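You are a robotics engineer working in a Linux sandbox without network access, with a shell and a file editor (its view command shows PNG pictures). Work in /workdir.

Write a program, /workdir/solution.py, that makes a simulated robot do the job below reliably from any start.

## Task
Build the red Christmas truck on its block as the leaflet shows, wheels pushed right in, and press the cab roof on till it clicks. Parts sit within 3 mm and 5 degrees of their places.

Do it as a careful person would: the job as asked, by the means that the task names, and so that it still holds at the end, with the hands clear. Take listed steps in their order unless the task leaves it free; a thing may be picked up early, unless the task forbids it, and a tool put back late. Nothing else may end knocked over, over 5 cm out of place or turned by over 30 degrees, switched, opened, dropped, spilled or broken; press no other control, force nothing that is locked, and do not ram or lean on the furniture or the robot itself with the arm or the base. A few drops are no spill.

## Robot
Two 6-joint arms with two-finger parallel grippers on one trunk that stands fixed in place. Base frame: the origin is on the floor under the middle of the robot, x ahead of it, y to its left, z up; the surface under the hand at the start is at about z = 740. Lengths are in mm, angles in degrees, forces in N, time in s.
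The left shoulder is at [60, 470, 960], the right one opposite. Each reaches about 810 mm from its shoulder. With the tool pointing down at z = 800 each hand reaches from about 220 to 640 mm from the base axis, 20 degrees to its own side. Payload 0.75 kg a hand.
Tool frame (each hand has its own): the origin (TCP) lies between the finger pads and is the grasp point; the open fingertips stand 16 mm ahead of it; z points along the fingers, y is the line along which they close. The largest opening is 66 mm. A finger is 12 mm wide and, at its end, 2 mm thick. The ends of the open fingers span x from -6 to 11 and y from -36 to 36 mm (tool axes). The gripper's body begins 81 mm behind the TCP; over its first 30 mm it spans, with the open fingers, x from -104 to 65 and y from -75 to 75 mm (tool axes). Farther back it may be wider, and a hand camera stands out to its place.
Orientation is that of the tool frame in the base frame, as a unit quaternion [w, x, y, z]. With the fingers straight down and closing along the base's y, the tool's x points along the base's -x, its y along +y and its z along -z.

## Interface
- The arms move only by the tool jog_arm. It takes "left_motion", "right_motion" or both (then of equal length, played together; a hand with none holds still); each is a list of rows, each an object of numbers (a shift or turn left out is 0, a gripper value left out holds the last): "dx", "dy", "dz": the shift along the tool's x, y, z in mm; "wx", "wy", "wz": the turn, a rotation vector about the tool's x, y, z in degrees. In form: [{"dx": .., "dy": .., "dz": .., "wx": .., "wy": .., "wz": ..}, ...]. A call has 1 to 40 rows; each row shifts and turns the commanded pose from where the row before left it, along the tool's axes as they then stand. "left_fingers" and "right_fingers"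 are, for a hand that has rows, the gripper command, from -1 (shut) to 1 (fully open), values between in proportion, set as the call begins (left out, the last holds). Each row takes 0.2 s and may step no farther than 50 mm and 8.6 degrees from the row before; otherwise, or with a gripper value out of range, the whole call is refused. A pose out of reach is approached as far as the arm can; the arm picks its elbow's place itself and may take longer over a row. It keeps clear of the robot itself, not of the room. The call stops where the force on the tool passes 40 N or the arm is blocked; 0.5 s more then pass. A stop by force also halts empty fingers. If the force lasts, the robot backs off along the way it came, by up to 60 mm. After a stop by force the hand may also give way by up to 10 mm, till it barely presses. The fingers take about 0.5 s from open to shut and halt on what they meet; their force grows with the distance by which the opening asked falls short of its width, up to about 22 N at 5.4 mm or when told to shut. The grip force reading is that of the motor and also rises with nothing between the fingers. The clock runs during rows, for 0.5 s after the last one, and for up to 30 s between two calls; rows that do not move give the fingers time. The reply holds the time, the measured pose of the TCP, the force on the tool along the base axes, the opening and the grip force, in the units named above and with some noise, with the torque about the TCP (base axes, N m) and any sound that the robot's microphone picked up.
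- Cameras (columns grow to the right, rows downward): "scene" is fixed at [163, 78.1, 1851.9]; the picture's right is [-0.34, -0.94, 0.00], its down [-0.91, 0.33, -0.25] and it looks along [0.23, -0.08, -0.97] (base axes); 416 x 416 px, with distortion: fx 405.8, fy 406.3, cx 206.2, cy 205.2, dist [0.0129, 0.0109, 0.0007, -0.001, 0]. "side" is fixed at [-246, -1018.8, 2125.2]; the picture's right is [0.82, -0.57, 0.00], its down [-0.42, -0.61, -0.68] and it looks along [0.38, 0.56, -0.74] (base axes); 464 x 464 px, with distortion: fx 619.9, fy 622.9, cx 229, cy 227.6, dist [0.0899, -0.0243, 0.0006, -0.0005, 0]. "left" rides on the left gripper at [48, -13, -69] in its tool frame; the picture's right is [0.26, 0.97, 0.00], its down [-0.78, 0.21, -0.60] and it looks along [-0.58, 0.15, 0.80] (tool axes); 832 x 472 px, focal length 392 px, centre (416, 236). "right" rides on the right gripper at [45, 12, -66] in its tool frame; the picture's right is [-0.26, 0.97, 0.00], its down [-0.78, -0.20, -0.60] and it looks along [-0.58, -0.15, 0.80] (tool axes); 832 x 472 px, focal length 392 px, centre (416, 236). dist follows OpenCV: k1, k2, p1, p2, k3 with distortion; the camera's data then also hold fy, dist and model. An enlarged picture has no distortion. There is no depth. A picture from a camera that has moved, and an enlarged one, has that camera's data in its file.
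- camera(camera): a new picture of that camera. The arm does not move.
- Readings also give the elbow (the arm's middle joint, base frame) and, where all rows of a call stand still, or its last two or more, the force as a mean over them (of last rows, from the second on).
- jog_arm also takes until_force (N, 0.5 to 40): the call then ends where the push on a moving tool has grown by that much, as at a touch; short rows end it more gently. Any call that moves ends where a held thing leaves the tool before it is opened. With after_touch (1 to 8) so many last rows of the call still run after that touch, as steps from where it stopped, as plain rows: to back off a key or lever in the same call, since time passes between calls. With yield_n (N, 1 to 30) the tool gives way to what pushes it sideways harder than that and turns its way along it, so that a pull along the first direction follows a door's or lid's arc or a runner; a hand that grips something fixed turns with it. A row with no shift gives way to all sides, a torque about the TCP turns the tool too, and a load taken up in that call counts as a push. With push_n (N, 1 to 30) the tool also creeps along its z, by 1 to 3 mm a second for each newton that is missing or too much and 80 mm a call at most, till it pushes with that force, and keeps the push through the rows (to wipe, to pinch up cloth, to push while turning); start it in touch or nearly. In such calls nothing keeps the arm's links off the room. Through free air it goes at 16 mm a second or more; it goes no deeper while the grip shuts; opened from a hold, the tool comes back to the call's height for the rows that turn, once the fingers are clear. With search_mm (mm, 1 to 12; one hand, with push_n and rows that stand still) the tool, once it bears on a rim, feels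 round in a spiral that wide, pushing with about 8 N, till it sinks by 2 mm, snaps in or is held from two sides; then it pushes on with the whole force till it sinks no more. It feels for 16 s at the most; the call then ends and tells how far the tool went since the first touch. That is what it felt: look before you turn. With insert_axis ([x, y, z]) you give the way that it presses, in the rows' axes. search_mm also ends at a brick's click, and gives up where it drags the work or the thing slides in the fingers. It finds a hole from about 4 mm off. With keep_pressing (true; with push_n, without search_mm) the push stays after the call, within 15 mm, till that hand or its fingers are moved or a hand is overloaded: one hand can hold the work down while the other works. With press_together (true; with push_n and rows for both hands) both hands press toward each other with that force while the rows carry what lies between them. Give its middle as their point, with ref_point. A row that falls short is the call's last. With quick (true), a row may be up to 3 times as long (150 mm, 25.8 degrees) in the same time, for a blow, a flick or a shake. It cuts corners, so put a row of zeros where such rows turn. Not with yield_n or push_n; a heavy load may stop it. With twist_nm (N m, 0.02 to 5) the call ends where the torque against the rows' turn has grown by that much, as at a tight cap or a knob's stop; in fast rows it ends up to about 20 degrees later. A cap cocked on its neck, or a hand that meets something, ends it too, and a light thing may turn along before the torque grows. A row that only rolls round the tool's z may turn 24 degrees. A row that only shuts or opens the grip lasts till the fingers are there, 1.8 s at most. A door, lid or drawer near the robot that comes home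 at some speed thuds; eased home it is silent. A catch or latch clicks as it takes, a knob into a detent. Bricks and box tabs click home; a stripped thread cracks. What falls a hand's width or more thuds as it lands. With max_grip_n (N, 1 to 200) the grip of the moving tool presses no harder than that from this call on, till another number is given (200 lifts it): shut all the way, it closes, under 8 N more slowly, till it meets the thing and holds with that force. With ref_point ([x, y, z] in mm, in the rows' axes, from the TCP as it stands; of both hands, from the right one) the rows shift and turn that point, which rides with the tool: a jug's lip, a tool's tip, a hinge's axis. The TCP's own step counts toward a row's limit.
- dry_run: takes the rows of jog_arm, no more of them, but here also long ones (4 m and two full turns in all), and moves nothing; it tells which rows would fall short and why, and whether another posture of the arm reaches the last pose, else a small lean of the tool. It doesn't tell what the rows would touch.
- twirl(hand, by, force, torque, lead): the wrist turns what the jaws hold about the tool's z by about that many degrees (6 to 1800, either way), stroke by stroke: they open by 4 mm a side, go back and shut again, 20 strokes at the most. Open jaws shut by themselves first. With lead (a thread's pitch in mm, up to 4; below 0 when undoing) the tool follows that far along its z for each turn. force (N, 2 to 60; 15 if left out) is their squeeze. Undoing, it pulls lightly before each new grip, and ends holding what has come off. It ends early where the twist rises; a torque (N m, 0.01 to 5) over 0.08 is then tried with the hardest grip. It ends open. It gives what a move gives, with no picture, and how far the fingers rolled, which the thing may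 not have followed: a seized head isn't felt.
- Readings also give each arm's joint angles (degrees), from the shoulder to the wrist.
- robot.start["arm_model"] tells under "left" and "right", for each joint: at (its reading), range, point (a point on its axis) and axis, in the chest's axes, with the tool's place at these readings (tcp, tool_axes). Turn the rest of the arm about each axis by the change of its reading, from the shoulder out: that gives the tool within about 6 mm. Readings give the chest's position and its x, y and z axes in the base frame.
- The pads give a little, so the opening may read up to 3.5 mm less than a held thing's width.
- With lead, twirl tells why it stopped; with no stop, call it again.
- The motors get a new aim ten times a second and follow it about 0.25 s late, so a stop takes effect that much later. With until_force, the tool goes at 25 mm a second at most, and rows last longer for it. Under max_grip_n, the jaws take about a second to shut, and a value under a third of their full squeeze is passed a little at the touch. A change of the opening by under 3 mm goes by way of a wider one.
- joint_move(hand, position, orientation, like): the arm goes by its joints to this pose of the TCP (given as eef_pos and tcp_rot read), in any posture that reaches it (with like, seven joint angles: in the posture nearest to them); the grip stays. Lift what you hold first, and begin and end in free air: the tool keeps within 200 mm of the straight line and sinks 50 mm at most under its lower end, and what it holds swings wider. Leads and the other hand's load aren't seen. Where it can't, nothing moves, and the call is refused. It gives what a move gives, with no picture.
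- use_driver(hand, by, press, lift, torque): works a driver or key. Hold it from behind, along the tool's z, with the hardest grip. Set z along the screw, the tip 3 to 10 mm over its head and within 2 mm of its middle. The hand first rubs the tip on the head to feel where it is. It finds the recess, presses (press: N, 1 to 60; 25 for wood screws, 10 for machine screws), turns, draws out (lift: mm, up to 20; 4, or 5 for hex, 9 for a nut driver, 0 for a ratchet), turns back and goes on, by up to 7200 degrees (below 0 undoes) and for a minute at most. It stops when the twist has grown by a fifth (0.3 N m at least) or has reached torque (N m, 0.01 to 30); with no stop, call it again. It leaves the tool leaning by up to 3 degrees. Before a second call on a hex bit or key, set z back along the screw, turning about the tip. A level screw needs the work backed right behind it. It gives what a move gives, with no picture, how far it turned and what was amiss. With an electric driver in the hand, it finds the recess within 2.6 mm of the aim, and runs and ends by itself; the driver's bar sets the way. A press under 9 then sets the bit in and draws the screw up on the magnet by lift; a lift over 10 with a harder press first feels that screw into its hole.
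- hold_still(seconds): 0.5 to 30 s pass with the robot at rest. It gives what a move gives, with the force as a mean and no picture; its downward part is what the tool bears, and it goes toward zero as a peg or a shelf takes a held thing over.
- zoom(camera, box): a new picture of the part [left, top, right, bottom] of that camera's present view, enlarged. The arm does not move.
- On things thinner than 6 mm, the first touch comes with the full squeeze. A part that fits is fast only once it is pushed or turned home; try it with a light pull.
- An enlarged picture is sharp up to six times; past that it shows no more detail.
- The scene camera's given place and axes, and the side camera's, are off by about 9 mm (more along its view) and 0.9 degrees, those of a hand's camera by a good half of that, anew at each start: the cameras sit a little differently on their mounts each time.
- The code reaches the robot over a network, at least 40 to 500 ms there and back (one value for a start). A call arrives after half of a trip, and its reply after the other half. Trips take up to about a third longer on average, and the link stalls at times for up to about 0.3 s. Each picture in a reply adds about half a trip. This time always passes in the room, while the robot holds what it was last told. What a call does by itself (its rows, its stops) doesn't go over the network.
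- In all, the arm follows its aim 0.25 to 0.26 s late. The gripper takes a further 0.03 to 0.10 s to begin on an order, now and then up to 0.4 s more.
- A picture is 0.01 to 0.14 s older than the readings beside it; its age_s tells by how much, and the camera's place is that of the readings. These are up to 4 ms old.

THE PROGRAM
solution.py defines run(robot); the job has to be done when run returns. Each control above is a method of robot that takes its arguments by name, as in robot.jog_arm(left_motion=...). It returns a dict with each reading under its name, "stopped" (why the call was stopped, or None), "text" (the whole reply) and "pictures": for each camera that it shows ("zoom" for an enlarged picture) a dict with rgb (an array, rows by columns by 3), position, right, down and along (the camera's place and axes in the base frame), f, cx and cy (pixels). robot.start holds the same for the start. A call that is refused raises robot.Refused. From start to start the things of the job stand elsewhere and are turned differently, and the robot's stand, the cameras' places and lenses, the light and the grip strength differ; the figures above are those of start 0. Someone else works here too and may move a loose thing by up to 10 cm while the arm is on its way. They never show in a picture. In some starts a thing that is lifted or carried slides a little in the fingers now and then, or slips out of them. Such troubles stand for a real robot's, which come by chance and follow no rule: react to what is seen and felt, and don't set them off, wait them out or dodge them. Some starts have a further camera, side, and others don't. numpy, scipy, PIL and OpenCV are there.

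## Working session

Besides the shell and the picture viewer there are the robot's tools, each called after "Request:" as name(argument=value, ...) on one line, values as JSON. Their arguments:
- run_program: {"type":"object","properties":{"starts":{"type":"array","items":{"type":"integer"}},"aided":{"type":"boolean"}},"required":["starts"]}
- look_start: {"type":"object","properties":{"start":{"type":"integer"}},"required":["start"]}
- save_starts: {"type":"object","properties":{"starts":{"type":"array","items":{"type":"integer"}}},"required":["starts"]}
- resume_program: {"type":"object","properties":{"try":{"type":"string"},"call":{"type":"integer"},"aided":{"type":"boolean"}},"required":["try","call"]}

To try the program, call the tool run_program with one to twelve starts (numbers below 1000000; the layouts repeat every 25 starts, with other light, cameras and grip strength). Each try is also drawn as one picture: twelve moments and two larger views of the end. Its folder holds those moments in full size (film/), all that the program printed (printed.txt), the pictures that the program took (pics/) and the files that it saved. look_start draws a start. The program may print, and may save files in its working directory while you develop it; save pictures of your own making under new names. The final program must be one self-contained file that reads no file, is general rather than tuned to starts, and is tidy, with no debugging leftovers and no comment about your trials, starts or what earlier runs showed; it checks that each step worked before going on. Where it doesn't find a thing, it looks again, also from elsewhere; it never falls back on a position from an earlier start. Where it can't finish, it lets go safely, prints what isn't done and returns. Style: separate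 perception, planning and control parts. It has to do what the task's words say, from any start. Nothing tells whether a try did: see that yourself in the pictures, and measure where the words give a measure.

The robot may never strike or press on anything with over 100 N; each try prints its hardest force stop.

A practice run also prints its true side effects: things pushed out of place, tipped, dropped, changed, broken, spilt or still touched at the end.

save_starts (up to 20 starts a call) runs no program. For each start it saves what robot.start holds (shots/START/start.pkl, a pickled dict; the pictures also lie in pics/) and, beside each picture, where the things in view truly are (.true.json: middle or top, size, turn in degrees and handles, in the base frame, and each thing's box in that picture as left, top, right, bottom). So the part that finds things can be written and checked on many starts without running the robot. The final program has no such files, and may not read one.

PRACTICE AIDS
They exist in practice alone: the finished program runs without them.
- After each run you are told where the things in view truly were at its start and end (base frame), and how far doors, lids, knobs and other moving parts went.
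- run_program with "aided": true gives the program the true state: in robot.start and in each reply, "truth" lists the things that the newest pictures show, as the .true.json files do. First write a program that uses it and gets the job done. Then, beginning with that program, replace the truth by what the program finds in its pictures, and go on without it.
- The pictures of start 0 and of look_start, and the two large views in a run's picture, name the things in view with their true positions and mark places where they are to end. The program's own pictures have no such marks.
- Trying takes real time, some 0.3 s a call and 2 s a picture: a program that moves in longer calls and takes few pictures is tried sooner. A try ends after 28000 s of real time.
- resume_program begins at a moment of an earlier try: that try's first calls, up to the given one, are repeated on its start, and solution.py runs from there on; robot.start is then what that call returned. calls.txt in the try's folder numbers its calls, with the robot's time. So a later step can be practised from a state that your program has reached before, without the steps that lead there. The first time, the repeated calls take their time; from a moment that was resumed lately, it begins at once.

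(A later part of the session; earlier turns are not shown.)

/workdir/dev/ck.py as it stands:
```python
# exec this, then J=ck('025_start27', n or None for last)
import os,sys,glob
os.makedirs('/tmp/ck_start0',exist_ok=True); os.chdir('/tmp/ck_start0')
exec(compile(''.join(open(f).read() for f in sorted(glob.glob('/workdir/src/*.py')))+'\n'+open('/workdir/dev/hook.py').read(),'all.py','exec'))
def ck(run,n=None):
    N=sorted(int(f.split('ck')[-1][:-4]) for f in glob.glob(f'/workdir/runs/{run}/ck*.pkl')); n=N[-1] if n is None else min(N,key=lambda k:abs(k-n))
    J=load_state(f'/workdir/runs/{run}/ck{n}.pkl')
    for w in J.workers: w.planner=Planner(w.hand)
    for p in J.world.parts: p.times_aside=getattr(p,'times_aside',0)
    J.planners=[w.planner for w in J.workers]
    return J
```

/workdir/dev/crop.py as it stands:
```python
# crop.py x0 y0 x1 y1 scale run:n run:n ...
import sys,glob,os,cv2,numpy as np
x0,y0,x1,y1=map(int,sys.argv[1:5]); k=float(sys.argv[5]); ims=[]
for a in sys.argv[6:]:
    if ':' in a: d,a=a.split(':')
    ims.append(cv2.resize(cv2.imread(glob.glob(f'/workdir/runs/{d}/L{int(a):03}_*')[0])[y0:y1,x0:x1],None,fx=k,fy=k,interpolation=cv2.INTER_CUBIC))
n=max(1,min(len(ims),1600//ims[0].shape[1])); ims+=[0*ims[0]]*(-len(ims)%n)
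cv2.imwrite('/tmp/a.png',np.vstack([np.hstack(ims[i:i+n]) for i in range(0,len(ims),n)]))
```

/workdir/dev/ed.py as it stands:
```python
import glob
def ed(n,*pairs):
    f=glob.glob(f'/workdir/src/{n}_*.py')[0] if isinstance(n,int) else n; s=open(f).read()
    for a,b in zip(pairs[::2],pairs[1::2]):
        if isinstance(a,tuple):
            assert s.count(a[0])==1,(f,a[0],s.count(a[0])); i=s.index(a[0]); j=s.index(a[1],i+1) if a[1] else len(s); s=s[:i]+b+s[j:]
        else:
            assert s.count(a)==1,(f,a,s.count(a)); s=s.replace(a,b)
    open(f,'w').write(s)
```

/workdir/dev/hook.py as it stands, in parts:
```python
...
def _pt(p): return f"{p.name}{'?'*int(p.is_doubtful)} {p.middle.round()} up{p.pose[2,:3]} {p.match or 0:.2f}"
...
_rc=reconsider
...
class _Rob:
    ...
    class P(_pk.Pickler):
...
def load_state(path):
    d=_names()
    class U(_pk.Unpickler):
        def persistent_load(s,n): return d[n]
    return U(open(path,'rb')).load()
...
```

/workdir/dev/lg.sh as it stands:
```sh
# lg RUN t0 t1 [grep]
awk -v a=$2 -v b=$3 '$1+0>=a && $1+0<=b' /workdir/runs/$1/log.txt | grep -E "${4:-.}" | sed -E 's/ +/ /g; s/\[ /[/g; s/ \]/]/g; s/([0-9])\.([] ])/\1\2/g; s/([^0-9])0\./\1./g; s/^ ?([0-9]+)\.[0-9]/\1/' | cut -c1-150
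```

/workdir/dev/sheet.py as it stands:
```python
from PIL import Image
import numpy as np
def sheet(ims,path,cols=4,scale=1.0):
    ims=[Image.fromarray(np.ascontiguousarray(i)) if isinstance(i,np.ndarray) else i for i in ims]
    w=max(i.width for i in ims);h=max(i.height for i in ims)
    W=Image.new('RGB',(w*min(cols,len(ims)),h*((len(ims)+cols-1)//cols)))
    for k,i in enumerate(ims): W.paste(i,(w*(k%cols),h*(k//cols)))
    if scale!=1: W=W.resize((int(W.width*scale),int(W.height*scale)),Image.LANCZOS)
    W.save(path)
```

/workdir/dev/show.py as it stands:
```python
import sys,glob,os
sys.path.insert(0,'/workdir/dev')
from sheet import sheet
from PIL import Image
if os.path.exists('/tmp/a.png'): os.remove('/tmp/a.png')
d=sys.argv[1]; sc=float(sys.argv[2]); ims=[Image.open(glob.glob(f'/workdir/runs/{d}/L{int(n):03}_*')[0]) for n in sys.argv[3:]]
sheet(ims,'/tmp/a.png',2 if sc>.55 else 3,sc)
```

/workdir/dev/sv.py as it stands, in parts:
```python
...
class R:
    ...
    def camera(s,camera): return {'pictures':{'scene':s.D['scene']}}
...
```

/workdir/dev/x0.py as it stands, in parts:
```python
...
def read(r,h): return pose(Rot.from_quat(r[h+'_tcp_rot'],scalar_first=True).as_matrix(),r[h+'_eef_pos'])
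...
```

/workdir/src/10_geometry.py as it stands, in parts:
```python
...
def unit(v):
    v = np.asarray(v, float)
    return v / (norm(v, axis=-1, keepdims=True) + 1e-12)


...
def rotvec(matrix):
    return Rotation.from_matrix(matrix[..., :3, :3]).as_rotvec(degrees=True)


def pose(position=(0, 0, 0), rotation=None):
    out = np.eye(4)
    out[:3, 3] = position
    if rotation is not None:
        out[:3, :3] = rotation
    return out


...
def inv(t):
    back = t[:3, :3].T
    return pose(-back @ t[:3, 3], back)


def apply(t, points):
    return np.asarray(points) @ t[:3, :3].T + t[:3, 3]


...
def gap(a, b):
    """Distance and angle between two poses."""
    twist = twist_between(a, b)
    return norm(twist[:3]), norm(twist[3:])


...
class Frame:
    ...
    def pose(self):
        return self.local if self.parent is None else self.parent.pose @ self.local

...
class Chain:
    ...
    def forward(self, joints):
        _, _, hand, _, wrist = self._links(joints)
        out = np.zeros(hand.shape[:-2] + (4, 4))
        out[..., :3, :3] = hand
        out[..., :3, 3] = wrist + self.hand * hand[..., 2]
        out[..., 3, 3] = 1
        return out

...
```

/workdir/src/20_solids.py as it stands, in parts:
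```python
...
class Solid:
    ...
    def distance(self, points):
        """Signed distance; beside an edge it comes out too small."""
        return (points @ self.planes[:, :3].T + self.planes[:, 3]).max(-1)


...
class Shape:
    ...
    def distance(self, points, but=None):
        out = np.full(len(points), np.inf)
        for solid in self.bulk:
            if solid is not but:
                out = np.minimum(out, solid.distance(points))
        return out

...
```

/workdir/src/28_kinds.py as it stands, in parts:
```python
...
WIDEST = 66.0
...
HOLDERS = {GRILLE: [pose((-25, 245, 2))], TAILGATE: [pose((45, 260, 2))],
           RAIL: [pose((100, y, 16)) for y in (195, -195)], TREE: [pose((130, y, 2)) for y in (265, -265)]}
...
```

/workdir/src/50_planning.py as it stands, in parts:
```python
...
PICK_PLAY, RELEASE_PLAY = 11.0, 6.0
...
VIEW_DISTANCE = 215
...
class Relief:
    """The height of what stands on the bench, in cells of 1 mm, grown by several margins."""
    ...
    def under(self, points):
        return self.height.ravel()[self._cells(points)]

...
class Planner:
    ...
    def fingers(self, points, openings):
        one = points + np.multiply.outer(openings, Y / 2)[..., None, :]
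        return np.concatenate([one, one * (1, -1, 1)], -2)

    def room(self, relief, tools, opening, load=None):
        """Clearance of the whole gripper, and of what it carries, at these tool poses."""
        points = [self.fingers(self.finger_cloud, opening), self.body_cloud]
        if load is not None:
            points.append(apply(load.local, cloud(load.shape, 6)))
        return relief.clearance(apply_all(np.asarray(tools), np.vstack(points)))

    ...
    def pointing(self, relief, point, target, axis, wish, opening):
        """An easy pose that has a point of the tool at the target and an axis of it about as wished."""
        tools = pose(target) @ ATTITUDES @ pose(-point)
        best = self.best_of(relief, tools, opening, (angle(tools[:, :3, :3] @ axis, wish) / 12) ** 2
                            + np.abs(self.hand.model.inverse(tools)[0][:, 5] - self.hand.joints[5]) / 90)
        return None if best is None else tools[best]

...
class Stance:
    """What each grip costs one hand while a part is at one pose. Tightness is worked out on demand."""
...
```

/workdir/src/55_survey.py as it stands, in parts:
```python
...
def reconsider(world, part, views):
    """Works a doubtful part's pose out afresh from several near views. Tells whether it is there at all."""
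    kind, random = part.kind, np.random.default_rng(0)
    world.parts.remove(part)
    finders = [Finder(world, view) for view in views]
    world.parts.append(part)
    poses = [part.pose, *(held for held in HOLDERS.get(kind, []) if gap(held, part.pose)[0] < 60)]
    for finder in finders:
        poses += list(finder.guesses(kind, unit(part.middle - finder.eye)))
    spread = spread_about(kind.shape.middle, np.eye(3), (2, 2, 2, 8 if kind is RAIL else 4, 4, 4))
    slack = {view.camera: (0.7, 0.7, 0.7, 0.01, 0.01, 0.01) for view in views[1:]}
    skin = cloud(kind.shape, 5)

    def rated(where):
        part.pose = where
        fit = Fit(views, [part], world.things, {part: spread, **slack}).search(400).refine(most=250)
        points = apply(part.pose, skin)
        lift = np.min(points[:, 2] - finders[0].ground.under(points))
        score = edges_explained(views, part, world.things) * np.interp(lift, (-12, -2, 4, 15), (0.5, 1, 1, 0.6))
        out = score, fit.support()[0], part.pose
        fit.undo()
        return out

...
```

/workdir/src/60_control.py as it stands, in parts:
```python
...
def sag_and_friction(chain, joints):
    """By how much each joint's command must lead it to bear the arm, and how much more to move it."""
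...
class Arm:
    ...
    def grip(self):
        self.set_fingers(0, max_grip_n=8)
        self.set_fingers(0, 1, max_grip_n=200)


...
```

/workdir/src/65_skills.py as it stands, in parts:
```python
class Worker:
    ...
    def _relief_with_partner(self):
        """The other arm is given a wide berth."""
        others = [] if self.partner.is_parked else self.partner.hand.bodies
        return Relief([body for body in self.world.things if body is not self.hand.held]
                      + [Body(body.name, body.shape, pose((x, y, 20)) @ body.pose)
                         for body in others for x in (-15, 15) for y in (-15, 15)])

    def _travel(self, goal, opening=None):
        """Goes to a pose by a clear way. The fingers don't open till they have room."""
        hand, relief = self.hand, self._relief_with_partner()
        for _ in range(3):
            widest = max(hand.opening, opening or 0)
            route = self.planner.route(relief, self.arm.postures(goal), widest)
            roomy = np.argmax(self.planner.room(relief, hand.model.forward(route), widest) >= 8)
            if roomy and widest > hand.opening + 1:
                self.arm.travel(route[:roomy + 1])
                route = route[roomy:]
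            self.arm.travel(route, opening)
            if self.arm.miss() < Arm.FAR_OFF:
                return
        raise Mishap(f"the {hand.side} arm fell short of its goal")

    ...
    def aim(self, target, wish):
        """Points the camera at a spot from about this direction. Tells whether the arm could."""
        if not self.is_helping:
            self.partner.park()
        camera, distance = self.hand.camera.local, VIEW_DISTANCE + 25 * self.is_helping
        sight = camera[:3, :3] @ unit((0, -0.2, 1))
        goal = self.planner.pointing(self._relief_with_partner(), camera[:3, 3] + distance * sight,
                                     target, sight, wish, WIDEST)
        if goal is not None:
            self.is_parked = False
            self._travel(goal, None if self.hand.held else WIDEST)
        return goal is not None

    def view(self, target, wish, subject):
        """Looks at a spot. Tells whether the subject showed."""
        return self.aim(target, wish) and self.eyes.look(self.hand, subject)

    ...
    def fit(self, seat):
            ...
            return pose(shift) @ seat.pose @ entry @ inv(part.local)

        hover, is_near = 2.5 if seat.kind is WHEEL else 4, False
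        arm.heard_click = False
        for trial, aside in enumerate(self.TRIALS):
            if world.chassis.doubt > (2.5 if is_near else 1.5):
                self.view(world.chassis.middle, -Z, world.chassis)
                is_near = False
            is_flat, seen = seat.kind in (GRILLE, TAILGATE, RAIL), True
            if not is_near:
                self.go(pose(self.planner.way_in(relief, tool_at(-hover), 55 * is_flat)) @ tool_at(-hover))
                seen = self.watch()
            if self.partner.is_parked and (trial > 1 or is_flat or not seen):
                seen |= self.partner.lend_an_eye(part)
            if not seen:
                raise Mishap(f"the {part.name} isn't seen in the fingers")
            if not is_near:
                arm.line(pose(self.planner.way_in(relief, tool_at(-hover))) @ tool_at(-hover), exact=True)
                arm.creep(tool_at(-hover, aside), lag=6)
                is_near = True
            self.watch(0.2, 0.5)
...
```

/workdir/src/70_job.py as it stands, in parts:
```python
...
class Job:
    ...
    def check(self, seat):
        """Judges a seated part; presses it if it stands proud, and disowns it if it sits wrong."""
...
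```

```bash
cd /workdir && sed -n '/^class View/,$p' src/30_vision.py; ls runs/02[678]*/in*.pkl | tr '\n' ' '; python dev/crop.py 220 40 620 300 1.9 028_start57:95 96
```

```text
class View:
    """A picture without distortion, and the frame of the camera that took it."""

    def __init__(self, picture, camera):
        self.camera, self.screens = camera, []
        self.rgb = picture["rgb"]
        self.focal = np.array([picture["f"], picture.get("fy", picture["f"])])
        self.centre = np.array([picture["cx"], picture["cy"]]) - 0.5
        self.size = np.array(self.rgb.shape[1::-1])

    def freeze(self, movers):
        """Keeps the camera, and these bodies that may hide things from it, as they now stand."""
        self.camera = Frame(self.camera.pose)
        self.screens = [Body(body.name, body.shape, body.pose) for body in movers]
        return self

    def project(self, points):
        seen = apply(inv(self.camera.pose), points)
        depth = np.maximum(seen[..., 2], 1e-3)
        return self.centre + self.focal * seen[..., :2] / depth[..., None], depth

    def rays(self, pixels):
        flat = (pixels - self.centre) / self.focal
        return unit(np.c_[flat, np.ones(len(flat))]) @ self.camera.pose[:3, :3].T

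    def inside(self, pixels, margin=3):
        return np.all((pixels > margin) & (pixels < self.size - 1 - margin), -1)

    def tones(self, blur, shrink=1):
        image = self.rgb
        if shrink > 1:
            image = cv2.resize(image, None, fx=1 / shrink, fy=1 / shrink,
                               interpolation=cv2.INTER_AREA)
        return tone(cv2.GaussianBlur(image.astype(np.float32), (0, 0), blur / shrink))


class Outline:
    """The edge points of one body that a view should show, and the contrast due at each."""

    def __init__(self, view, body, scenery, most, spacing=3.0):
        self.view, self.body = view, body
        where, eye = body.pose, view.camera.pose[:3, 3]
        rows = body.shape.edges
        sight = unit(apply(inv(where), eye) - rows[:, :3])
        f1, f2 = np.sum(sight * rows[:, 6:9], 1), np.sum(sight * rows[:, 9:12], 1)
        rows = rows[(f1 * f2 < 0) | ((rows[:, 12] > 0) & (np.minimum(f1, f2) > 0.08))]
        pixels, depth = view.project(apply(where, rows[:, :3]))
        rows = rows[view.inside(pixels) & (depth > 15)]
        self.points, self.tangents = rows[:, :3], rows[:, 3:6]
        if not len(rows):
            return
        self.update()
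        run = np.cumsum(np.minimum(rows[:, 13] * self.stretch, 3 * spacing))
        self.keep(np.diff(run // max(spacing, run[-1] / most), prepend=0) > 0)
        count = len(self.points)
        side = 2.0 * self.normals
        depth, material, normal, owner = (
            value.reshape((3, count) + value.shape[1:]) for value in cast(scenery + view.screens, eye, view.rays(
                np.vstack([self.pixels, self.pixels - side, self.pixels + side]))))
        distance = norm(apply(where, self.points) - eye, axis=1)
        self.sides = [tone(shaded(material[k], normal[k])) for k in (1, 2)]
        self.contrast = self.sides[1] - self.sides[0]
        self.materials = material[1:].T
        alike = ((material[1] == material[2]) & (np.sum(normal[1] * normal[2], 1) > 0.8)
                 & (np.abs(depth[1] - depth[2]) < 6))
        shown = (depth[0] > distance - 1.5) & ~alike
        if body.shape.solids[0].material != ROBOT:
            shown &= np.all(material != ROBOT, 0)
        self.contrast, self.materials = self.contrast[shown], self.materials[shown]
        self.sides = [side[shown] for side in self.sides]
        self.keep(shown)

    def __len__(self):
        return len(self.points)

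    def keep(self, which):
        self.points, self.tangents = self.points[which], self.tangents[which]
        self.update()

    def update(self):
        where = self.body.pose
        self.pixels, self.depth = self.view.project(apply(where, self.points))
        along = self.view.project(apply(where, self.points + 0.1 * self.tangents))[0] - self.pixels
        self.stretch = 10 * norm(along, axis=1)
        self.normals = unit(along[:, ::-1] * (1, -1))

    def jacobian(self, frames):
        """How each pixel moves with a twist of each frame: points x 2 x 6 frames."""
        camera = self.view.camera.pose
        points = apply(self.body.pose, self.points)
        flat = (self.pixels - self.view.centre) / self.view.focal
        by_world = (camera[:3, :2].T - flat[:, :, None] * camera[:3, 2]) * (
            self.view.focal / self.depth[:, None])[:, :, None]
        out = np.zeros((len(points), 2, 6 * len(frames)))
        for k, frame in enumerate(frames):
            sign = int(self.body.rides_on(frame)) - int(self.view.camera.rides_on(frame))
            if sign:
                where = frame.pose
                by_shift = sign * by_world @ where[:3, :3]
                out[:, :, 6 * k:6 * k + 3] = by_shift
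                out[:, :, 6 * k + 3:6 * k + 6] = RAD * np.cross(
                    apply(inv(where), points)[:, None], by_shift)
        return out

    def find_edges(self, reach):
        """Looks across the outline for the likeliest few edges at each point."""
        steps = np.arange(-reach - 3, reach + 4)
        along = self.normals[:, ::-1] * (1, -1)
        line = self.pixels[:, None] + steps[:, None] * self.normals[:, None]
        rgb = np.mean([sample(self.view.rgb, line + k * along[:, None]) for k in (-1.5, -0.5, 0.5, 1.5)],
                      0, dtype=np.float32)
        tones = tone(rgb)
        slope = norm(rgb[:, 2:] - rgb[:, :-2], axis=-1)
        before, here, after = slope[:, 1:-3], slope[:, 2:-2], slope[:, 3:-1]
        step = tones[:, 5:-1] - tones[:, 1:-5]
        sharp = norm(tones[:, 4:-2] - tones[:, 2:-4], axis=-1)
        wide = norm(tones[:, 6:] - tones[:, :-6], axis=-1)
        size, due = norm(step, axis=-1), norm(self.contrast, axis=1)[:, None]
        agreement = np.sum(step * self.contrast[:, None], -1) / (size * due + 1e-6)
        trust = np.minimum(6 * due ** 2, 3) * np.all(self.materials != UNKNOWN, 1)[:, None]
        merit = (sharp ** 2 / (sharp ** 2 + (0.05 + 0.22 * due) ** 2) * np.exp(trust * (agreement - 1))
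                 * np.clip(3.5 * sharp / (wide + 0.01) - 1, 0.1, 1)
                 * ((here >= before) & (here > after) & (here > 5)))
        offset = steps[3:-3] + 0.5 * (after - before) / np.maximum(2 * here - before - after, 1e-3)
        best = np.argsort(-merit, 1)[:, :3]
        self.merit = np.take_along_axis(merit, best, 1)
        offset = np.clip(np.take_along_axis(offset, best, 1), -99, 99)
        self.found = self.pixels[:, None] + offset[:, :, None] * self.normals[:, None]

    def residuals(self, width):
        """Distance to the edge found at each point, and how much it is to be believed."""
        offset = np.sum((self.found - self.pixels[:, None]) * self.normals[:, None], -1)
        weight = self.merit * np.exp(-0.5 * (offset / width) ** 2)
        total = weight.sum(1)
        return (weight * offset).sum(1) / (total + 1e-9), total / (total + 0.15)


class Fit:
    """Moves some frames until the outlines of the bodies lie on the edges in the views.

    `free` maps each frame to its uncertainty: six deviations along its own axes, or a covariance.
    """

    def __init__(self, views, bodies, scenery, free):
        self.views, self.bodies, self.scenery = views, bodies, scenery
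        self.frames = list(free)
        self.origins = [frame.local.copy() for frame in self.frames]
        self.prior = np.zeros((6 * len(free),) * 2)
        for k, spread in enumerate(free.values()):
            spread = np.asarray(spread, float)
            self.prior[6 * k:6 * k + 6, 6 * k:6 * k + 6] = (
                np.diag(spread ** 2) if spread.ndim == 1 else spread)
        self.covariance = self.prior
        self.outlines = []

    def trace(self, most):
        outlines = [Outline(view, body, self.scenery, most)
                    for view in self.views for body in self.bodies]
        self.outlines = [outline for outline in outlines if len(outline)]
        return bool(self.outlines)

    def move(self, step):
        for frame, twist in zip(self.frames, step.reshape(-1, 6)):
            frame.local = twisted(frame.local, twist)
        for outline in self.outlines:
            outline.update()

    def moved(self):
        return np.concatenate([twist_between(origin, frame.local)
                               for origin, frame in zip(self.origins, self.frames)])

    def undo(self):
        for origin, frame in zip(self.origins, self.frames):
            frame.local = origin.copy()

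    def search(self, tries=1200):
        """Coarse stage: draws poses from the uncertainty and closes in on the best."""
        if not self.trace(300):
            return self
        random = np.random.default_rng(0)
        root = np.linalg.cholesky(self.prior)
        moves = [(outline.jacobian(self.frames) @ root).astype(np.float32) for outline in self.outlines]
        spread = np.sqrt(np.median(np.concatenate([np.sum(m ** 2, (1, 2)) for m in moves])) / 2)
        width = np.clip(spread / 2.5, 2, 10)
        guesses = random.normal(size=(tries, len(root)))
        guesses[0] = 0
        metric = sum(np.einsum("nik,nil->kl", m, m) for m in moves) / sum(len(m) for m in moves)
        while True:
            shrink = 2 if width > 2.5 else 1
            tones = {view: view.tones(0.6 * width, shrink) for view in {o.view for o in self.outlines}}
            jitter = np.linalg.cholesky(np.linalg.inv(metric / (0.6 * width) ** 2 + 6 * np.eye(len(root))))
            for _ in range(3):
                score = -0.6 * np.sum(guesses ** 2, 1)
                for outline, move in zip(self.outlines, moves):
                    pixels = outline.pixels.astype(np.float32) + (
                        guesses.astype(np.float32) @ move.reshape(-1, len(root)).T).reshape(len(guesses), -1, 2)
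                    pixels = (pixels + 0.5) / shrink - 0.5
                    side = (outline.normals * width * 0.8 / shrink).astype(np.float32)
                    step = sample(tones[outline.view], pixels + side) - sample(tones[outline.view], pixels - side)
                    due = (0.7 * outline.contrast).astype(np.float32)
                    score += np.sum(2 * np.einsum("gnc,nc->gn", step, due) / (
                        np.einsum("gnc,gnc->gn", step, step) + np.sum(due ** 2, 1) + 0.03), 1)
                best = guesses[np.argsort(-score)[:12]]
                guesses = np.vstack([best, best[:4].mean(0), np.repeat(best, np.arange(26, 2, -2), 0)
                                     + random.normal(size=(180, len(root))) @ jitter.T])
            if width <= 2:
                break
            width = max(2, width / 1.8)
        self.move(root @ best[0])
        return self

    def refine(self, reaches=(6, 3), most=700):
        """Fine stage: weighted least squares on the distances to the edges nearby."""
        stiffness = np.linalg.inv(self.prior)
        for reach in reaches:
            if not self.trace(most):
                break
            rows = []
            for outline in self.outlines:
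                outline.find_edges(reach)
                rows.append(np.einsum("ni,nik->nk", outline.normals, outline.jacobian(self.frames)))
            rows = np.vstack(rows)
            for width in np.geomspace(0.6 * reach, 0.9, 6):
                error, weight = np.hstack([o.residuals(width) for o in self.outlines])
                weight = weight / (2.0 + width ** 2)
                self.covariance = np.linalg.inv(stiffness + (rows.T * weight) @ rows)
                self.move(self.covariance @ (rows.T @ (weight * error) - stiffness @ self.moved()))
        return self

    def support(self, *bodies):
        """The share of these bodies' outline that lies on edges, and the number of its points."""
        weights = [o.residuals(1.0)[1] for o in self.outlines if o.body in (bodies or self.bodies)]
        if not weights:
            return 0.0, 0
        weights = np.concatenate(weights)
        return float(weights.mean()), len(weights)


def edges_explained(views, body, scenery):
    """By how many points more of a body's outline lies on edges than chance would have it."""
    outlines = [Outline(view, body, scenery, 3000) for view in views]
    for outline in filter(len, outlines):
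        outline.find_edges(3)
    return sum(np.sum(outline.residuals(1.3)[1] - 0.4) for outline in filter(len, outlines))
runs/027_start54/in115.pkl runs/027_start54/in138.pkl runs/027_start54/in15.pkl runs/027_start54/in152.pkl runs/027_start54/in156.pkl runs/027_start54/in178.pkl runs/027_start66/in5.pkl runs/027_start70/in129.pkl runs/027_start70/in133.pkl runs/027_start70/in152.pkl runs/027_start70/in157.pkl runs/027_start70/in162.pkl runs/027_start70/in167.pkl runs/027_start70/in172.pkl runs/027_start70/in177.pkl runs/027_start70/in182.pkl runs/027_start70/in187.pkl runs/027_start70/in192.pkl runs/027_start70/in197.pkl runs/027_start70/in202.pkl runs/027_start70/in207.pkl runs/027_start70/in212.pkl runs/027_start72/in49.pkl runs/027_start72/in54.pkl runs/027_start72/in59.pkl runs/028_start57/in94.pkl runs/028_start57/in98.pkl 
```

View /tmp/a.png

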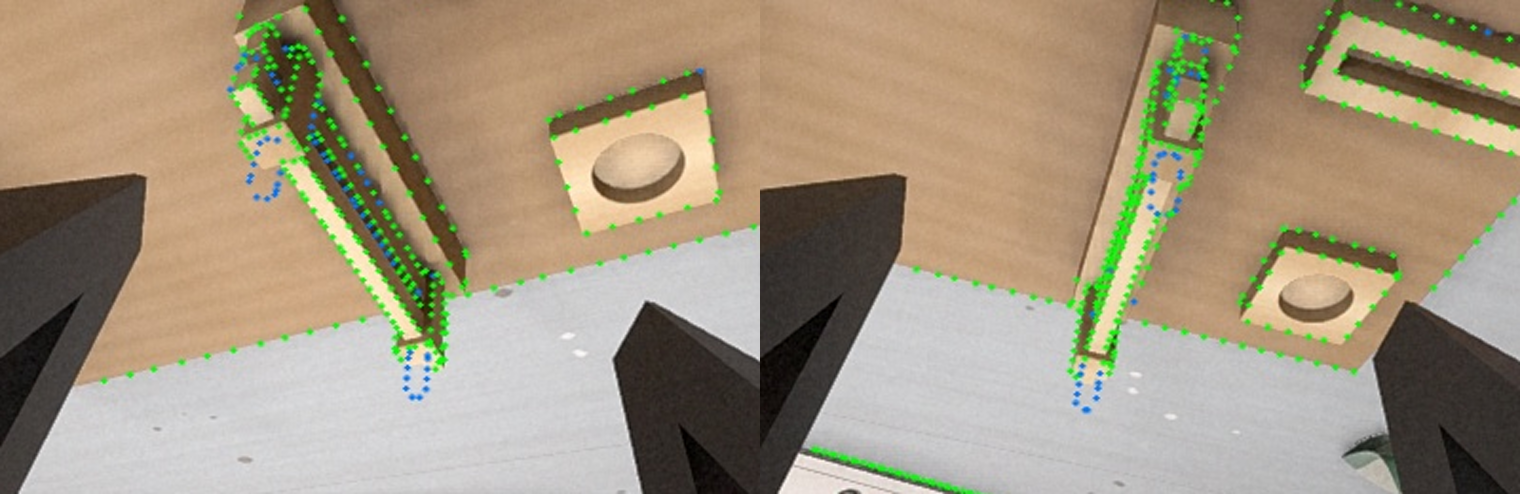

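```bash
cd /workdir && bash dev/lg.sh 027_start54 1450 1870 '==|OFF|MISH|grip|INSP|SURV|watch|put_down'; python dev/show.py 027_start54 0.5 143 144 145 173 174 175
```

```text
1452 INSPECT L140 4s stake rail [20 -137 22] up[0 -0 1] .72 -> stake rail [20 -137 22] up[-0 -0 1] .72
1452 == left stake rail .3s stake rail [20 -137 22] cost 12 r w6 tilt25 gaze60 skew5 spare12 at[26 0 24] short0/0
1476 grip 8.6 [.5 -.5 -.5]
1479 L143 watch b.78 t.6 c.39/1.9 True .74/.5 [.5 .8 .4 -2.1 0 -1.4]
1486 OFF 23.349900799245447 [43.2 57.5 38.1 21.5 70.7 118] [44.5 56.3 37.5 22.5 70.8 117.3] [5.2, 8.8, 10.2]
1497 L145 watch b.84 t.9 c.12/1.2 False .26/1.9 [0 -0 -0 -0 0 -0]
1505 MISHAP the right arm can't reach
1515 L147 watch b.84 t.7 c.09/2.9 False .24/7.6 [0 -0 -0 0 0 -0]
1521 L148 watch b.81 t.3 c.00/2.9 False .09/7.7 [-0 0 -0 -0 -0 -0]
1530 L149 put_down b.80 t.4 c.00/2.9 False .00/8.3 [0 0 0 0 -0 0]
1537 SURVEY L150 2s lost ['stake rail [-107 -192 22] up[0 -0 1] .00'] new ['stake rail? [-42 -177 21] up[0 .1 1] .62', 'stake rail? [-138 -205 22] up[
1559 INSPECT L154 3s stake rail [-42 -177 21] up[0 .1 1] .25 -> stake rail [-40 -185 6] up[0 1 -0] .76
1573 INSPECT L158 4s stake rail [-135 -208 23] up[0 -0 -1] .45 -> stake rail [-125 -201 6] up[0 -1 -0] .79
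1573 == left stake rail 3.1s stake rail [-40 -185 6] cost 28 l w10 tilt45 gaze13 skew0 spare25 at[-42 -5 31]
1610 grip 8.8 [-1.4 .3 -1]
1613 L161 watch b.76 t.6 c.00/.5 True .72/.6 [-.5 -.6 -1.1 -.2 .5 .2]
1622 L162 watch b.78 t.2 c.00/.5 True .69/.5 [-.5 -.1 .6 .8 .4 -0]
1632 L163 put_down b.76 t.4 c.00/.5 True .72/.6 [-1.2 -.7 -1.7 .1 0 .3]
1632 == left stake rail .1s stake rail [-103 211 22] cost 2 l w6 tilt15 gaze23 skew0 spare16 at[26 0 24] short0/0
1649 grip 9.1 [-.1 .2 -.6]
1651 L166 watch b.75 t.5 c.00/.5 True .57/1.8 [-.5 .5 .1 1.2 .1 -.1]
1658 L167 watch b.78 t.2 c.50/.5 True .62/1.5 [-.6 -.2 1.1 -.2 -.2 -.2]
1676 L169 watch b.84 t.5 c.59/.5 True .71/.8 [.1 0 -.3 -0 -.1 0]
1676 L170 watch b.75 t.1 c.44/.5 
1703 L171 watch b.84 t.5 c.47/.8 True .64/1.0 [.3 -.2 -.2 -.8 -.2 -.1]
1703 L172 watch b.74 t.1 c.21/1.3 
1723 == right stake rail 1.0s stake rail [-125 -202 6] cost 27 r w10 tilt55 gaze21 skew0 spare37 at[42 5 31]
1750 grip 8.6 [.1 .7 -.5]
1751 MISHAP the right arm was stopped: stopped in row 4 (right hand): the held thing left the tool; the commanded pose is now the measured one
1759 SURVEY L176 1s lost [] new ['stake rail? [-110 -201 22] up[.1 0 1] .70'] lacks []
1781 INSPECT L180 4s stake rail [-110 -201 22] up[.1 0 1] .29 -> stake rail [-100 -195 6] up[-0 -1 -0] .78
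1781 == right stake rail .9s stake rail [-100 -195 6] cost 27 r w10 tilt55 gaze21 skew0 spare38 at[-42 5 31]
1808 grip 8.8 [-.3 1.2 .2]
1810 L183 watch b.77 t.7 c.69/.4 True .82/.6 [.1 -.5 -2.3 -.1 -.2 -.4]
1819 L184 watch b.83 t.7 c.00/.4 True .75/.6 [0 -.1 0 -.5 0 0]
1829 L185 put_down b.82 t.5 c.00/.4 True .70/.7 [-.4 .3 .1 -.4 -0 .3]
1829 == right stake rail .1s stake rail [-5 -242 22] cost 1 r w6 tilt15 gaze23 skew0 spare19 at[-26 0 24] short0/0
1849 grip 9.1 [-.2 -.6 -.8]
1852 L188 watch b.83 t.7 c.00/1.1 True .75/1.5 [-.3 1 .4 1.6 1 -.5]
1859 L189 watch b.81 t.3 c.46/.6 True .77/1.2 [-0 .2 -.1 0 1.1 .4]
```

View /tmp/a.png

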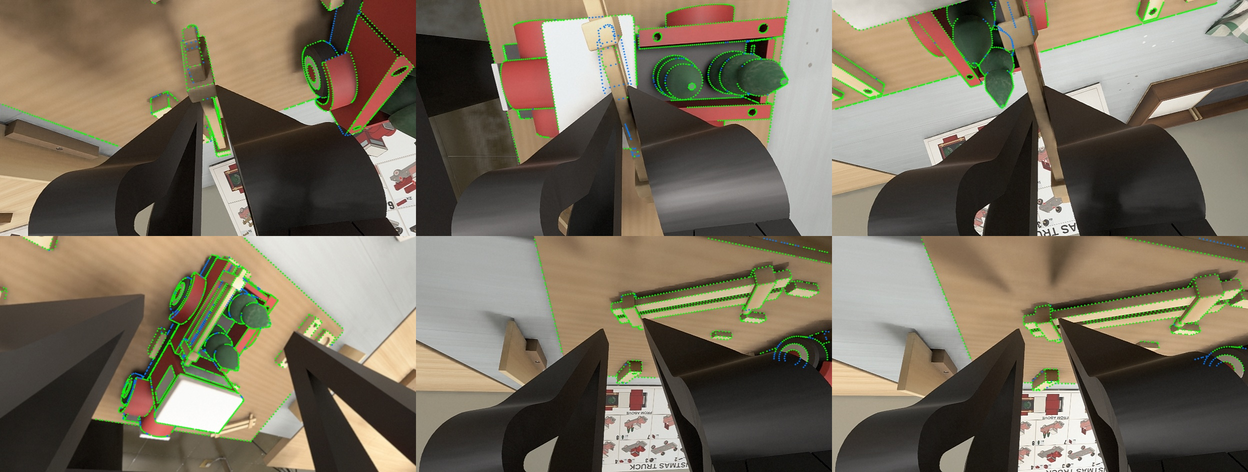

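```bash
cd /workdir && cat > dev/trav.py <<'E'
# trav.py RUN t0 t1 : replay jogs, print clearance of parts of the arm
import sys
exec(open('/workdir/dev/ck.py').read())
run,t0,t1=sys.argv[1],float(sys.argv[2]),float(sys.argv[3])
n=[int(l.split()[2]) for l in open(f'/workdir/runs/{run}/log.txt') if ' CK ' in l and float(l.split()[0])<=t0][-1]
J=ck(run,n); W=J.world; R=_pk.load(open(f'/workdir/runs/{run}/rec.pkl','rb'))
for r in R:
    if r['k']=='jog' and t0<=r['t']<=t1 and r['cmd'] is not None:
        w=J.workers[r['side']=='right']; h=w.hand; P=w.planner
        print(r['t'],r['side'],r['tag'][-3:],len(r['cmd']),'want',r['want'],'err',r['q']-r['want'],'F',r['F'],'tcp',r['T'][:3,3])
        if len(sys.argv)>4:
            for q in list(r['cmd'])+[r['q']]:
                if q is not r['q']: q=q-sag_and_friction(h.chain,q)[0]
                T=h.model.forward(q); o=[]
                for nm,pts in (('fing',P.fingers(P.finger_cloud,10.)),('body',P.body_cloud)):
                    d=[(b.shape.distance(apply(inv(b.pose)@T,pts)).min(),b.name) for b in W.things]; o.append(f'{nm} {min(d)[0]:.0f} {min(d)[1]}')
                print('   ',T[:3,3].round(),T[:3,2],o)
E
python dev/trav.py 027_start54 1479 1506; python dev/trav.py 027_start54 1480 1487 v; bash dev/lg.sh 027_start54 1479 1506; python dev/trav.py 028_start57 1040 1047 v | tail -n 8
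```

```text
1479.5 right ['pick', 'line', 'follow'] 9 want [ 47.8  40.5  87.1 -27.1  35.5  78.6] err [-0.  -0.1  0.3  0.4 -0.3 -0.5] F [-1.4, -2.6, -4.0] tcp [  -9.7 -133.3   78.3]
1486.8 right ['_travel', 'travel', 'follow'] 24 want [ 43.2  57.5  38.1  21.5  70.7 118. ] err [ 1.3 -1.1 -0.6  1.   0.  -0.6] F [5.2, 8.8, 10.2] tcp [ -2.7   5.8 173.2]
1490.7 right ['_travel', 'travel', 'follow'] 9 want [ 43.2  57.5  38.1  21.5  70.7 118. ] err [-0.1 -0.4 -0.2  0.   0.6 -0.3] F [-12.6, -12.2, -1.6] tcp [  7.7  -8.8 161.7]
1497.9 right ['_travel', 'travel', 'follow'] 24 want [ 54.1  66.4  19.8 -14.3  70.2  51.1] err [-0.  -0.6  0.3  0.2  0.1  0.2] F [-12.7, -17.8, -2.1] tcp [ 43.   33.9 178.4]
1505.7 left ['_travel', 'travel', 'follow'] 27 want [-34.9  18.1  94.7 -27.   33.5  39. ] err [ 0.3 -0.3 -0.4  0.3  0.5  0. ] F [0.9, -0.6, 4.7] tcp [ -7.5 156.3 238.2]
1486.8 right ['_travel', 'travel', 'follow'] 24 want [ 43.2  57.5  38.1  21.5  70.7 118. ] err [ 1.3 -1.1 -0.6  1.   0.  -0.6] F [5.2, 8.8, 10.2] tcp [ -2.7   5.8 173.2]
    [  -8. -132.   85.] [ 0.4  0.  -0.9] ['fing 22 stake rail', 'body 31 roof']
    [  -8. -132.   98.] [ 0.4  0.  -0.9] ['fing 35 stake rail', 'body 44 roof']
    [  -8. -133.  130.] [ 0.4  0.  -0.9] ['fing 62 roof', 'body 75 roof']
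    [  -8. -133.  162.] [ 0.4  0.  -0.9] ['fing 76 roof', 'body 100 hood']
    [  -8. -133.  194.] [ 0.4  0.  -0.9] ['fing 96 roof', 'body 120 hood']
    [  -9. -133.  227.] [ 0.4  0.  -0.9] ['fing 113 hood', 'body 141 hood']
    [  -7. -129.  234.] [ 0.4  0.  -0.9] ['fing 119 bed side', 'body 147 roof']
    [  -3. -119.  233.] [ 0.4  0.  -0.9] ['fing 113 roof', 'body 150 roof']
    [   0. -109.  232.] [ 0.3  0.  -0.9] ['fing 105 roof', 'body 152 hood']
    [  3. -99. 232.] [ 0.3  0.1 -0.9] ['fing 97 roof', 'body 154 hood']
    [  6. -88. 231.] [ 0.3  0.1 -1. ] ['fing 92 roof', 'body 158 hood']
    [  8. -78. 230.] [ 0.2  0.1 -1. ] ['fing 89 roof', 'body 159 hood']
    [ 10. -67. 229.] [ 0.2  0.1 -1. ] ['fing 89 roof', 'body 159 hood']
    [ 11. -56. 229.] [ 0.2  0.2 -1. ] ['fing 87 tree', 'body 160 hood']
    [ 11. -46. 229.] [ 0.1  0.2 -1. ] ['fing 86 tree', 'body 161 hood']
    [ 12. -36. 228.] [ 0.1  0.2 -1. ] ['fing 84 tree', 'body 163 hood']
    [ 11. -26. 228.] [ 0.   0.3 -1. ] ['fing 84 tree', 'body 163 hood']
    [ 10. -16. 229.] [-0.   0.3 -1. ] ['fing 85 tree', 'body 163 bed side']
    [  8.  -8. 226.] [-0.1  0.3 -0.9] ['fing 83 tree', 'body 156 bed side']
    [  7.  -8. 211.] [-0.1  0.3 -0.9] ['fing 68 tree', 'body 146 bed side']
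    [  6.  -8. 161.] [-0.1  0.3 -0.9] ['fing 23 roof', 'body 99 tree']
    [  7.  -9. 148.] [-0.1  0.3 -0.9] ['fing 10 roof', 'body 86 tree']
    [  7.  -9. 148.] [-0.1  0.3 -0.9] ['fing 10 roof', 'body 86 tree']
    [  7.  -9. 153.] [-0.1  0.3 -0.9] ['fing 14 roof', 'body 91 tree']
    [ -2.   5. 173.] [-0.1  0.4 -0.9] ['fing 35 roof', 'body 109 tree']
1479 L143 watch b.78 t.6 c.39/1.9 True .74/.5 [.5 .8 .4 -2.1 0 -1.4]
1486 OFF 23.349900799245447 [43.2 57.5 38.1 21.5 70.7 118] [44.5 56.3 37.5 22.5 70.8 117.3] [5.2, 8.8, 10.2]
1490 L144 view b.83 t.3 c.77/.5 True .77/.5 [1 .3 0 0 0 .2]
1497 L145 watch b.84 t.9 c.12/1.2 False .26/1.9 [0 -0 -0 -0 0 -0]
1505 L146 view b.65 t.3 c.58/.7 True .51/2.0 [-17 25.9 7.1 -22.3 26 -6.9]
1505 MISHAP the right arm can't reach
    [ -2. -83. 186.] [ 0.3  0.3 -0.9] ['fing 56 roof', 'body 122 hood']
    [ -8. -54. 186.] [ 0.4  0.3 -0.9] ['fing 48 roof', 'body 120 hood']
    [-16. -25. 186.] [ 0.4  0.3 -0.9] ['fing 48 roof', 'body 115 hood']
    [-17. -24. 156.] [ 0.4  0.3 -0.9] ['fing 19 roof', 'body 90 roof']
    [-16. -25. 144.] [ 0.4  0.3 -0.9] ['fing 7 roof', 'body 78 roof']
    [-16. -25. 144.] [ 0.4  0.3 -0.9] ['fing 7 roof', 'body 78 roof']
    [-16. -25. 149.] [ 0.4  0.3 -0.9] ['fing 12 roof', 'body 82 roof']
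    [-13. -21. 164.] [ 0.4  0.3 -0.9] ['fing 26 roof', 'body 95 roof']
```

```bash
cd /workdir && python - <<'E'
exec(open('/workdir/dev/ed.py').read())
ed(65,('        camera, distance = self.hand.camera.local, VIEW_DISTANCE + 25','    def view(self'),
'''        hand, relief = self.hand, self._relief_with_partner()
        eye, sight = hand.camera.local[:3, 3], hand.camera.local[:3, :3] @ unit((0, -0.2, 1))
        for distance in VIEW_DISTANCE + 25 * self.is_helping + np.array([0, 30, 60, 90]):
            goal = self.planner.pointing(relief, eye + distance * sight, target, sight, wish, WIDEST)
            if goal is not None and self.planner.room(relief, [goal], WIDEST, hand.held)[0] >= 12:
                self.is_parked = False
                self._travel(goal, None if hand.held else WIDEST)
                return True
        return False

''',
'is_flat, seen = seat.kind in (GRILLE, TAILGATE, RAIL), True','needs_eye, seen = seat.kind in (GRILLE, TAILGATE, RAIL, TREE), True',
'55 * is_flat','55 * needs_eye','trial > 1 or is_flat or','trial > 1 or needs_eye or')
ed(55,'''        lift = np.min(points[:, 2] - finders[0].ground.under(points))
''','''        is_plugged_in = any(gap(place, part.pose)[0] < 4 for place in places)
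        lift = 0 if is_plugged_in else np.min(points[:, 2] - finders[0].ground.under(points))
''','''    poses = [part.pose, *(held for held in HOLDERS.get(kind, []) if gap(held, part.pose)[0] < 60)]
''','''    places = HOLDERS.get(kind, []) + [seat.pose for seat in world.seats if seat.kind is kind and not seat.part]
    poses = [part.pose, *(place for place in places if gap(place, part.pose)[0] < 60)]
''')
E
cat > /tmp/t.py <<'E'
exec(open('/workdir/dev/ck.py').read())
for f in ['028_start57/in94','027_start54/in15']:
    W,p,V=load_state(f'/workdir/runs/{f}.pkl'); _rc(W,p,V); print(_pt(p))
E
python /tmp/t.py; python - <<'E'
import cv2,glob,numpy as np
ims=[]
for r,(x,y) in (('026_start43',(620,330)),('026_start52',(620,330))):
    im=cv2.imread(glob.glob(f'/workdir/runs/{r}/L001*')[0]); print(im.shape); ims.append(im[100:620,250:1100])
cv2.imwrite('/tmp/a.png',np.hstack(ims))
E
```

```text
stake rail [101. 194.  26.] up[0. 0. 1.] 0.72
stake rail [53. 81. 22.] up[-0.  0.  1.] 0.71
(1272, 1289, 3)
(1235, 1323, 3)
```

View /tmp/a.png

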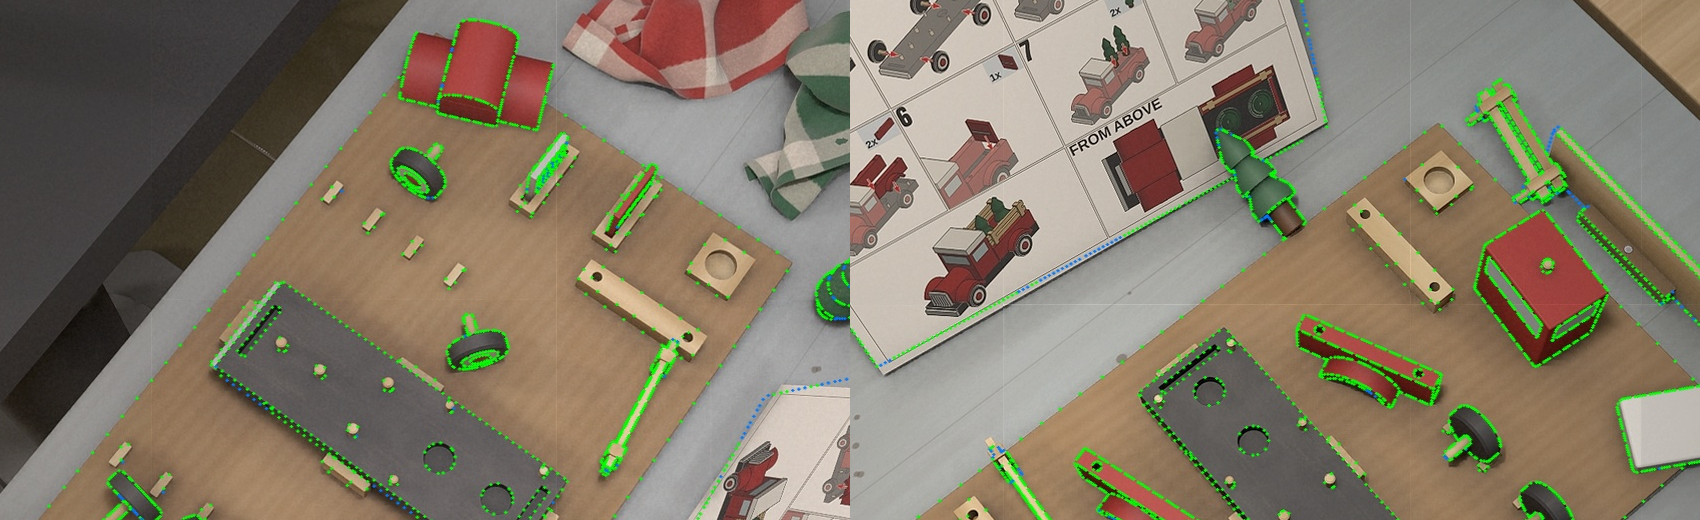

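```bash
cd /workdir && python - <<'E'
import cv2,glob,numpy as np
im=cv2.imread(glob.glob(f'/workdir/runs/026_start43/L001*')[0]); cv2.imwrite('/tmp/a.png',im[520:900,600:1100])
E
cat > /tmp/t.py <<'E'
exec(open('/workdir/dev/ck.py').read())
J=ck('026_start43',400); W=J.world
seat=[s for s in W.seats if not s.is_done][0]; print(seat.name,[ _pt(p) for p in W.loose]); p=[p for p in W.loose if p.kind is BED_SIDE][0]; print(p.pose, W.leaflet.pose[:3,3], [h.model.shoulder for h in W.hands])
rel=Relief([b for b in W.things if b is not p]); k=BED_SIDE
for P in J.planners:
    s=Stance(P,rel,k,p.pose,k.take_costs,PICK_PLAY,k.takes); pre=s.costs.copy(); s.check(np.arange(len(s.costs)))
    for w in (62.5,34,13.8):
        m=k.widths==w; r=np.nonzero(m)[0][s.costs[m].argmin()]; T=p.pose@s.grip(r); print(P.hand.side,w,pre[m].min(),s.costs[m].min(),T[:3,2],T[:3,3])
E
python /tmp/t.py
```

```text
right bed side ['tree [ 130. -345.   41.] up[-0.  0.  1.] 0.00', 'tree [219. 295.  41.] up[0. 0. 1.] 0.71', 'tailgate [ 45. 260.  24.] up[-0.  0.  1.] 0.80', 'stake rail? [ 211. -313.   13.] up[0. 0. 1.] 0.80', 'stake rail? [143. 122.  22.] up[ 0. -0.  1.] 0.00', 'bed side [201. -30.   6.] up[-0. -1.  0.] 0.74']
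[[ -0.1   0.    1.  184.1]
 [ -1.   -0.   -0.1 -28.6]
 [ -0.   -1.    0.   -2.5]
 [  0.    0.    0.    1. ]] [330.8   1.   -9. ] [array([-363. ,  418.3,  212.3]), array([-362.5, -516.9,  210.8])]
left 62.5 12.518174 29.7633 [ 0.5 -0.4 -0.8] [186.2 -24.3  25.1]
left 34 20.78021 1000.0 [0.1 1.  0. ] [203.   -2.9  -6.1]
left 13.8 1000.0 1000.0 [-0.5 -0.9 -0.1] [223.3  28.8  -0.7]
right 62.5 1000.0 1000.0 [ 1.  -0.1  0. ] [175.9 -28.    8.5]
right 34 20.904928 1000.0 [0.1 1.  0. ] [203.   -2.9  -6.1]
right 13.8 1000.0 1000.0 [-0.5 -0.9 -0.1] [223.3  28.8  -0.7]
```

View /tmp/a.png

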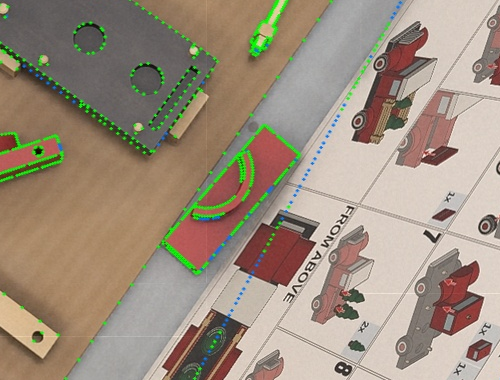

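```bash
cd /workdir && cat dev/sv.py | cut -c1-220; cat > /tmp/t.py <<'E'
exec(open('/workdir/dev/ck.py').read())
ims=[]
for f in sorted(glob.glob('/workdir/runs/027*/sv0.pkl')):
    W,v=load_state(f); print(f[-20:],W.leaflet.pose[:3,3],rotvec(W.leaflet.pose))
for f in sorted(glob.glob('/workdir/runs/02[67]*/L001*'))[:12]:
    im=cv2.imread(f); ims.append(cv2.resize(im,(400,400),interpolation=cv2.INTER_AREA))
cv2.imwrite('/tmp/a.png',np.vstack([np.hstack(ims[i:i+4]) for i in (0,4,8)]))
E
python /tmp/t.py
```

```text
# offline survey test: python dev/sv.py RUNDIR...
__name__='x'; exec(open('/workdir/dev/plan.py').read())
class R:
    def __init__(s,D): s.D=D; s.k=0
    def camera(s,camera): return {'pictures':{'scene':s.D['scene']}}
    def zoom(s,camera,box):
        T=s.D['tiles']; s.k+=1; return {'pictures':{'zoom':T[(s.k-1)%len(T)]}}
def report(W,truth):
    c=[t for t in truth if t['name']=='radiator grille'][0]['centre']; K=np.array([c[0]+25,c[1]-245,749]); out=[]; used=set()
    for t in truth:
        if t['name'] not in NAMES: continue
        P=[p for p in W.parts if p.kind is NAMES[t['name']]]; c=t['centre']-K
        p=min(P,key=lambda p:norm(p.middle-c)) if P else None
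        if p is None or norm(p.middle-c)>30: out.append(f"MISS {t['name']} {c} t{t['tilt']}"); continue
        used.add(p); tl=angle(p.pose[:3,2],Z); yaw=np.degrees(np.arctan2(p.pose[1,0],p.pose[0,0])); n=len(p.kind.twins)
        if p.kind is WHEEL: tl=abs(90-angle(p.pose[:3,1],Z)); yaw=np.degrees(np.arctan2(p.pose[1,1],p.pose[0,1]))-90; n=1
        dy=(yaw-t['yaw']+180/n)%(360/n)-180/n if p.kind is not TREE and t['tilt']<20 else 0
        if norm(p.middle-c)>3 or abs(tl-t['tilt'])>4 or abs(dy)>4 or p.match<.6: out.append(f"{p.name} {p.match:.2f} d{(p.middle-c).round()} t{tl:.0f}/{t['tilt']:.0f} y{dy:.0f}")
    out+=[f'FALSE {p.name} {p.middle.round()} {p.match:.2f}' for p in W.parts if p not in used]
    return re.sub(r'\.? +',' ',f"base{(W.platform.local[:3,3]+K).round()} "+'; '.join(out))
ims=[]
import os
if os.environ.get('V'):
    _b=Finder._best
    def _(s,k,P):
        r=_b(s,k,P)
        if k.name in os.environ['V']: print(' ',k.name,len(P),f'{r[0]:.2f}',r[1] and r[1].middle.round(),r[1] and r[1].pose[2,:3].round(1))
        return r
    Finder._best=_
    _s=Finder._seeds
    def _(q,k):
        if k.name in os.environ['V']:
            e=q.evidence(np.bincount(k.shape.skin(5)[2]).argmax()); im=np.dstack([127+60*e[0],127+60*e[1],127+60*e[1]])*(.5+.5*q.on_bench[...,None]); ims.append(cv2.resize(im,(700,620)))
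            cv2.imwrite('/tmp/a.png',np.hstack(ims))
        return _s(q,k)
    Finder._seeds=_
for d in sum((sorted(glob.glob(f'/workdir/runs/{a}')) for a in sys.argv[1:]),[]):
    D=pickle.load(open(d+'/d.pkl','rb')); s=int(d.split('start')[-1]); W=World(D['start']); S=Surveyor(R(D),W); V=[]
    for h in W.hands: h.bodies=[]
    f=S._find_parts; S._find_parts=lambda v:(V.append(v),f(v)); t0=time.time(); ok=S.find_board()
    print(s,ok,S.robot.k,f'{time.time()-t0:.0f}s',report(W,truth_of(s)),flush=True)
    F=Fit(V,W.parts+[W.leaflet,W.divider],W.things,{Frame():[1]*6}); F.trace(300); [o.find_edges(3) for o in F.outlines]
    im=overlay(V[0],F.outlines,1); cv2.imwrite(f'/tmp/sv{s}.png',im[...,::-1])
/027_start54/sv0.pkl [343. -37.  -9.] [0.5 0.1 7.3]
/027_start56/sv0.pkl [359.2  20.1  -9. ] [  0.1   0.  -11.3]
/027_start57/sv0.pkl [345.3 -38.1  -9. ] [  0.2   0.  -11.6]
/027_start66/sv0.pkl [350.6 -11.9  -9. ] [-0.1  0.   9.1]
/027_start70/sv0.pkl [358.8 -41.8  -9. ] [-0.3 -0.  -4.9]
/027_start72/sv0.pkl [357.2 -36.7  -9. ] [ 0.8 -0.1 -9.2]
```

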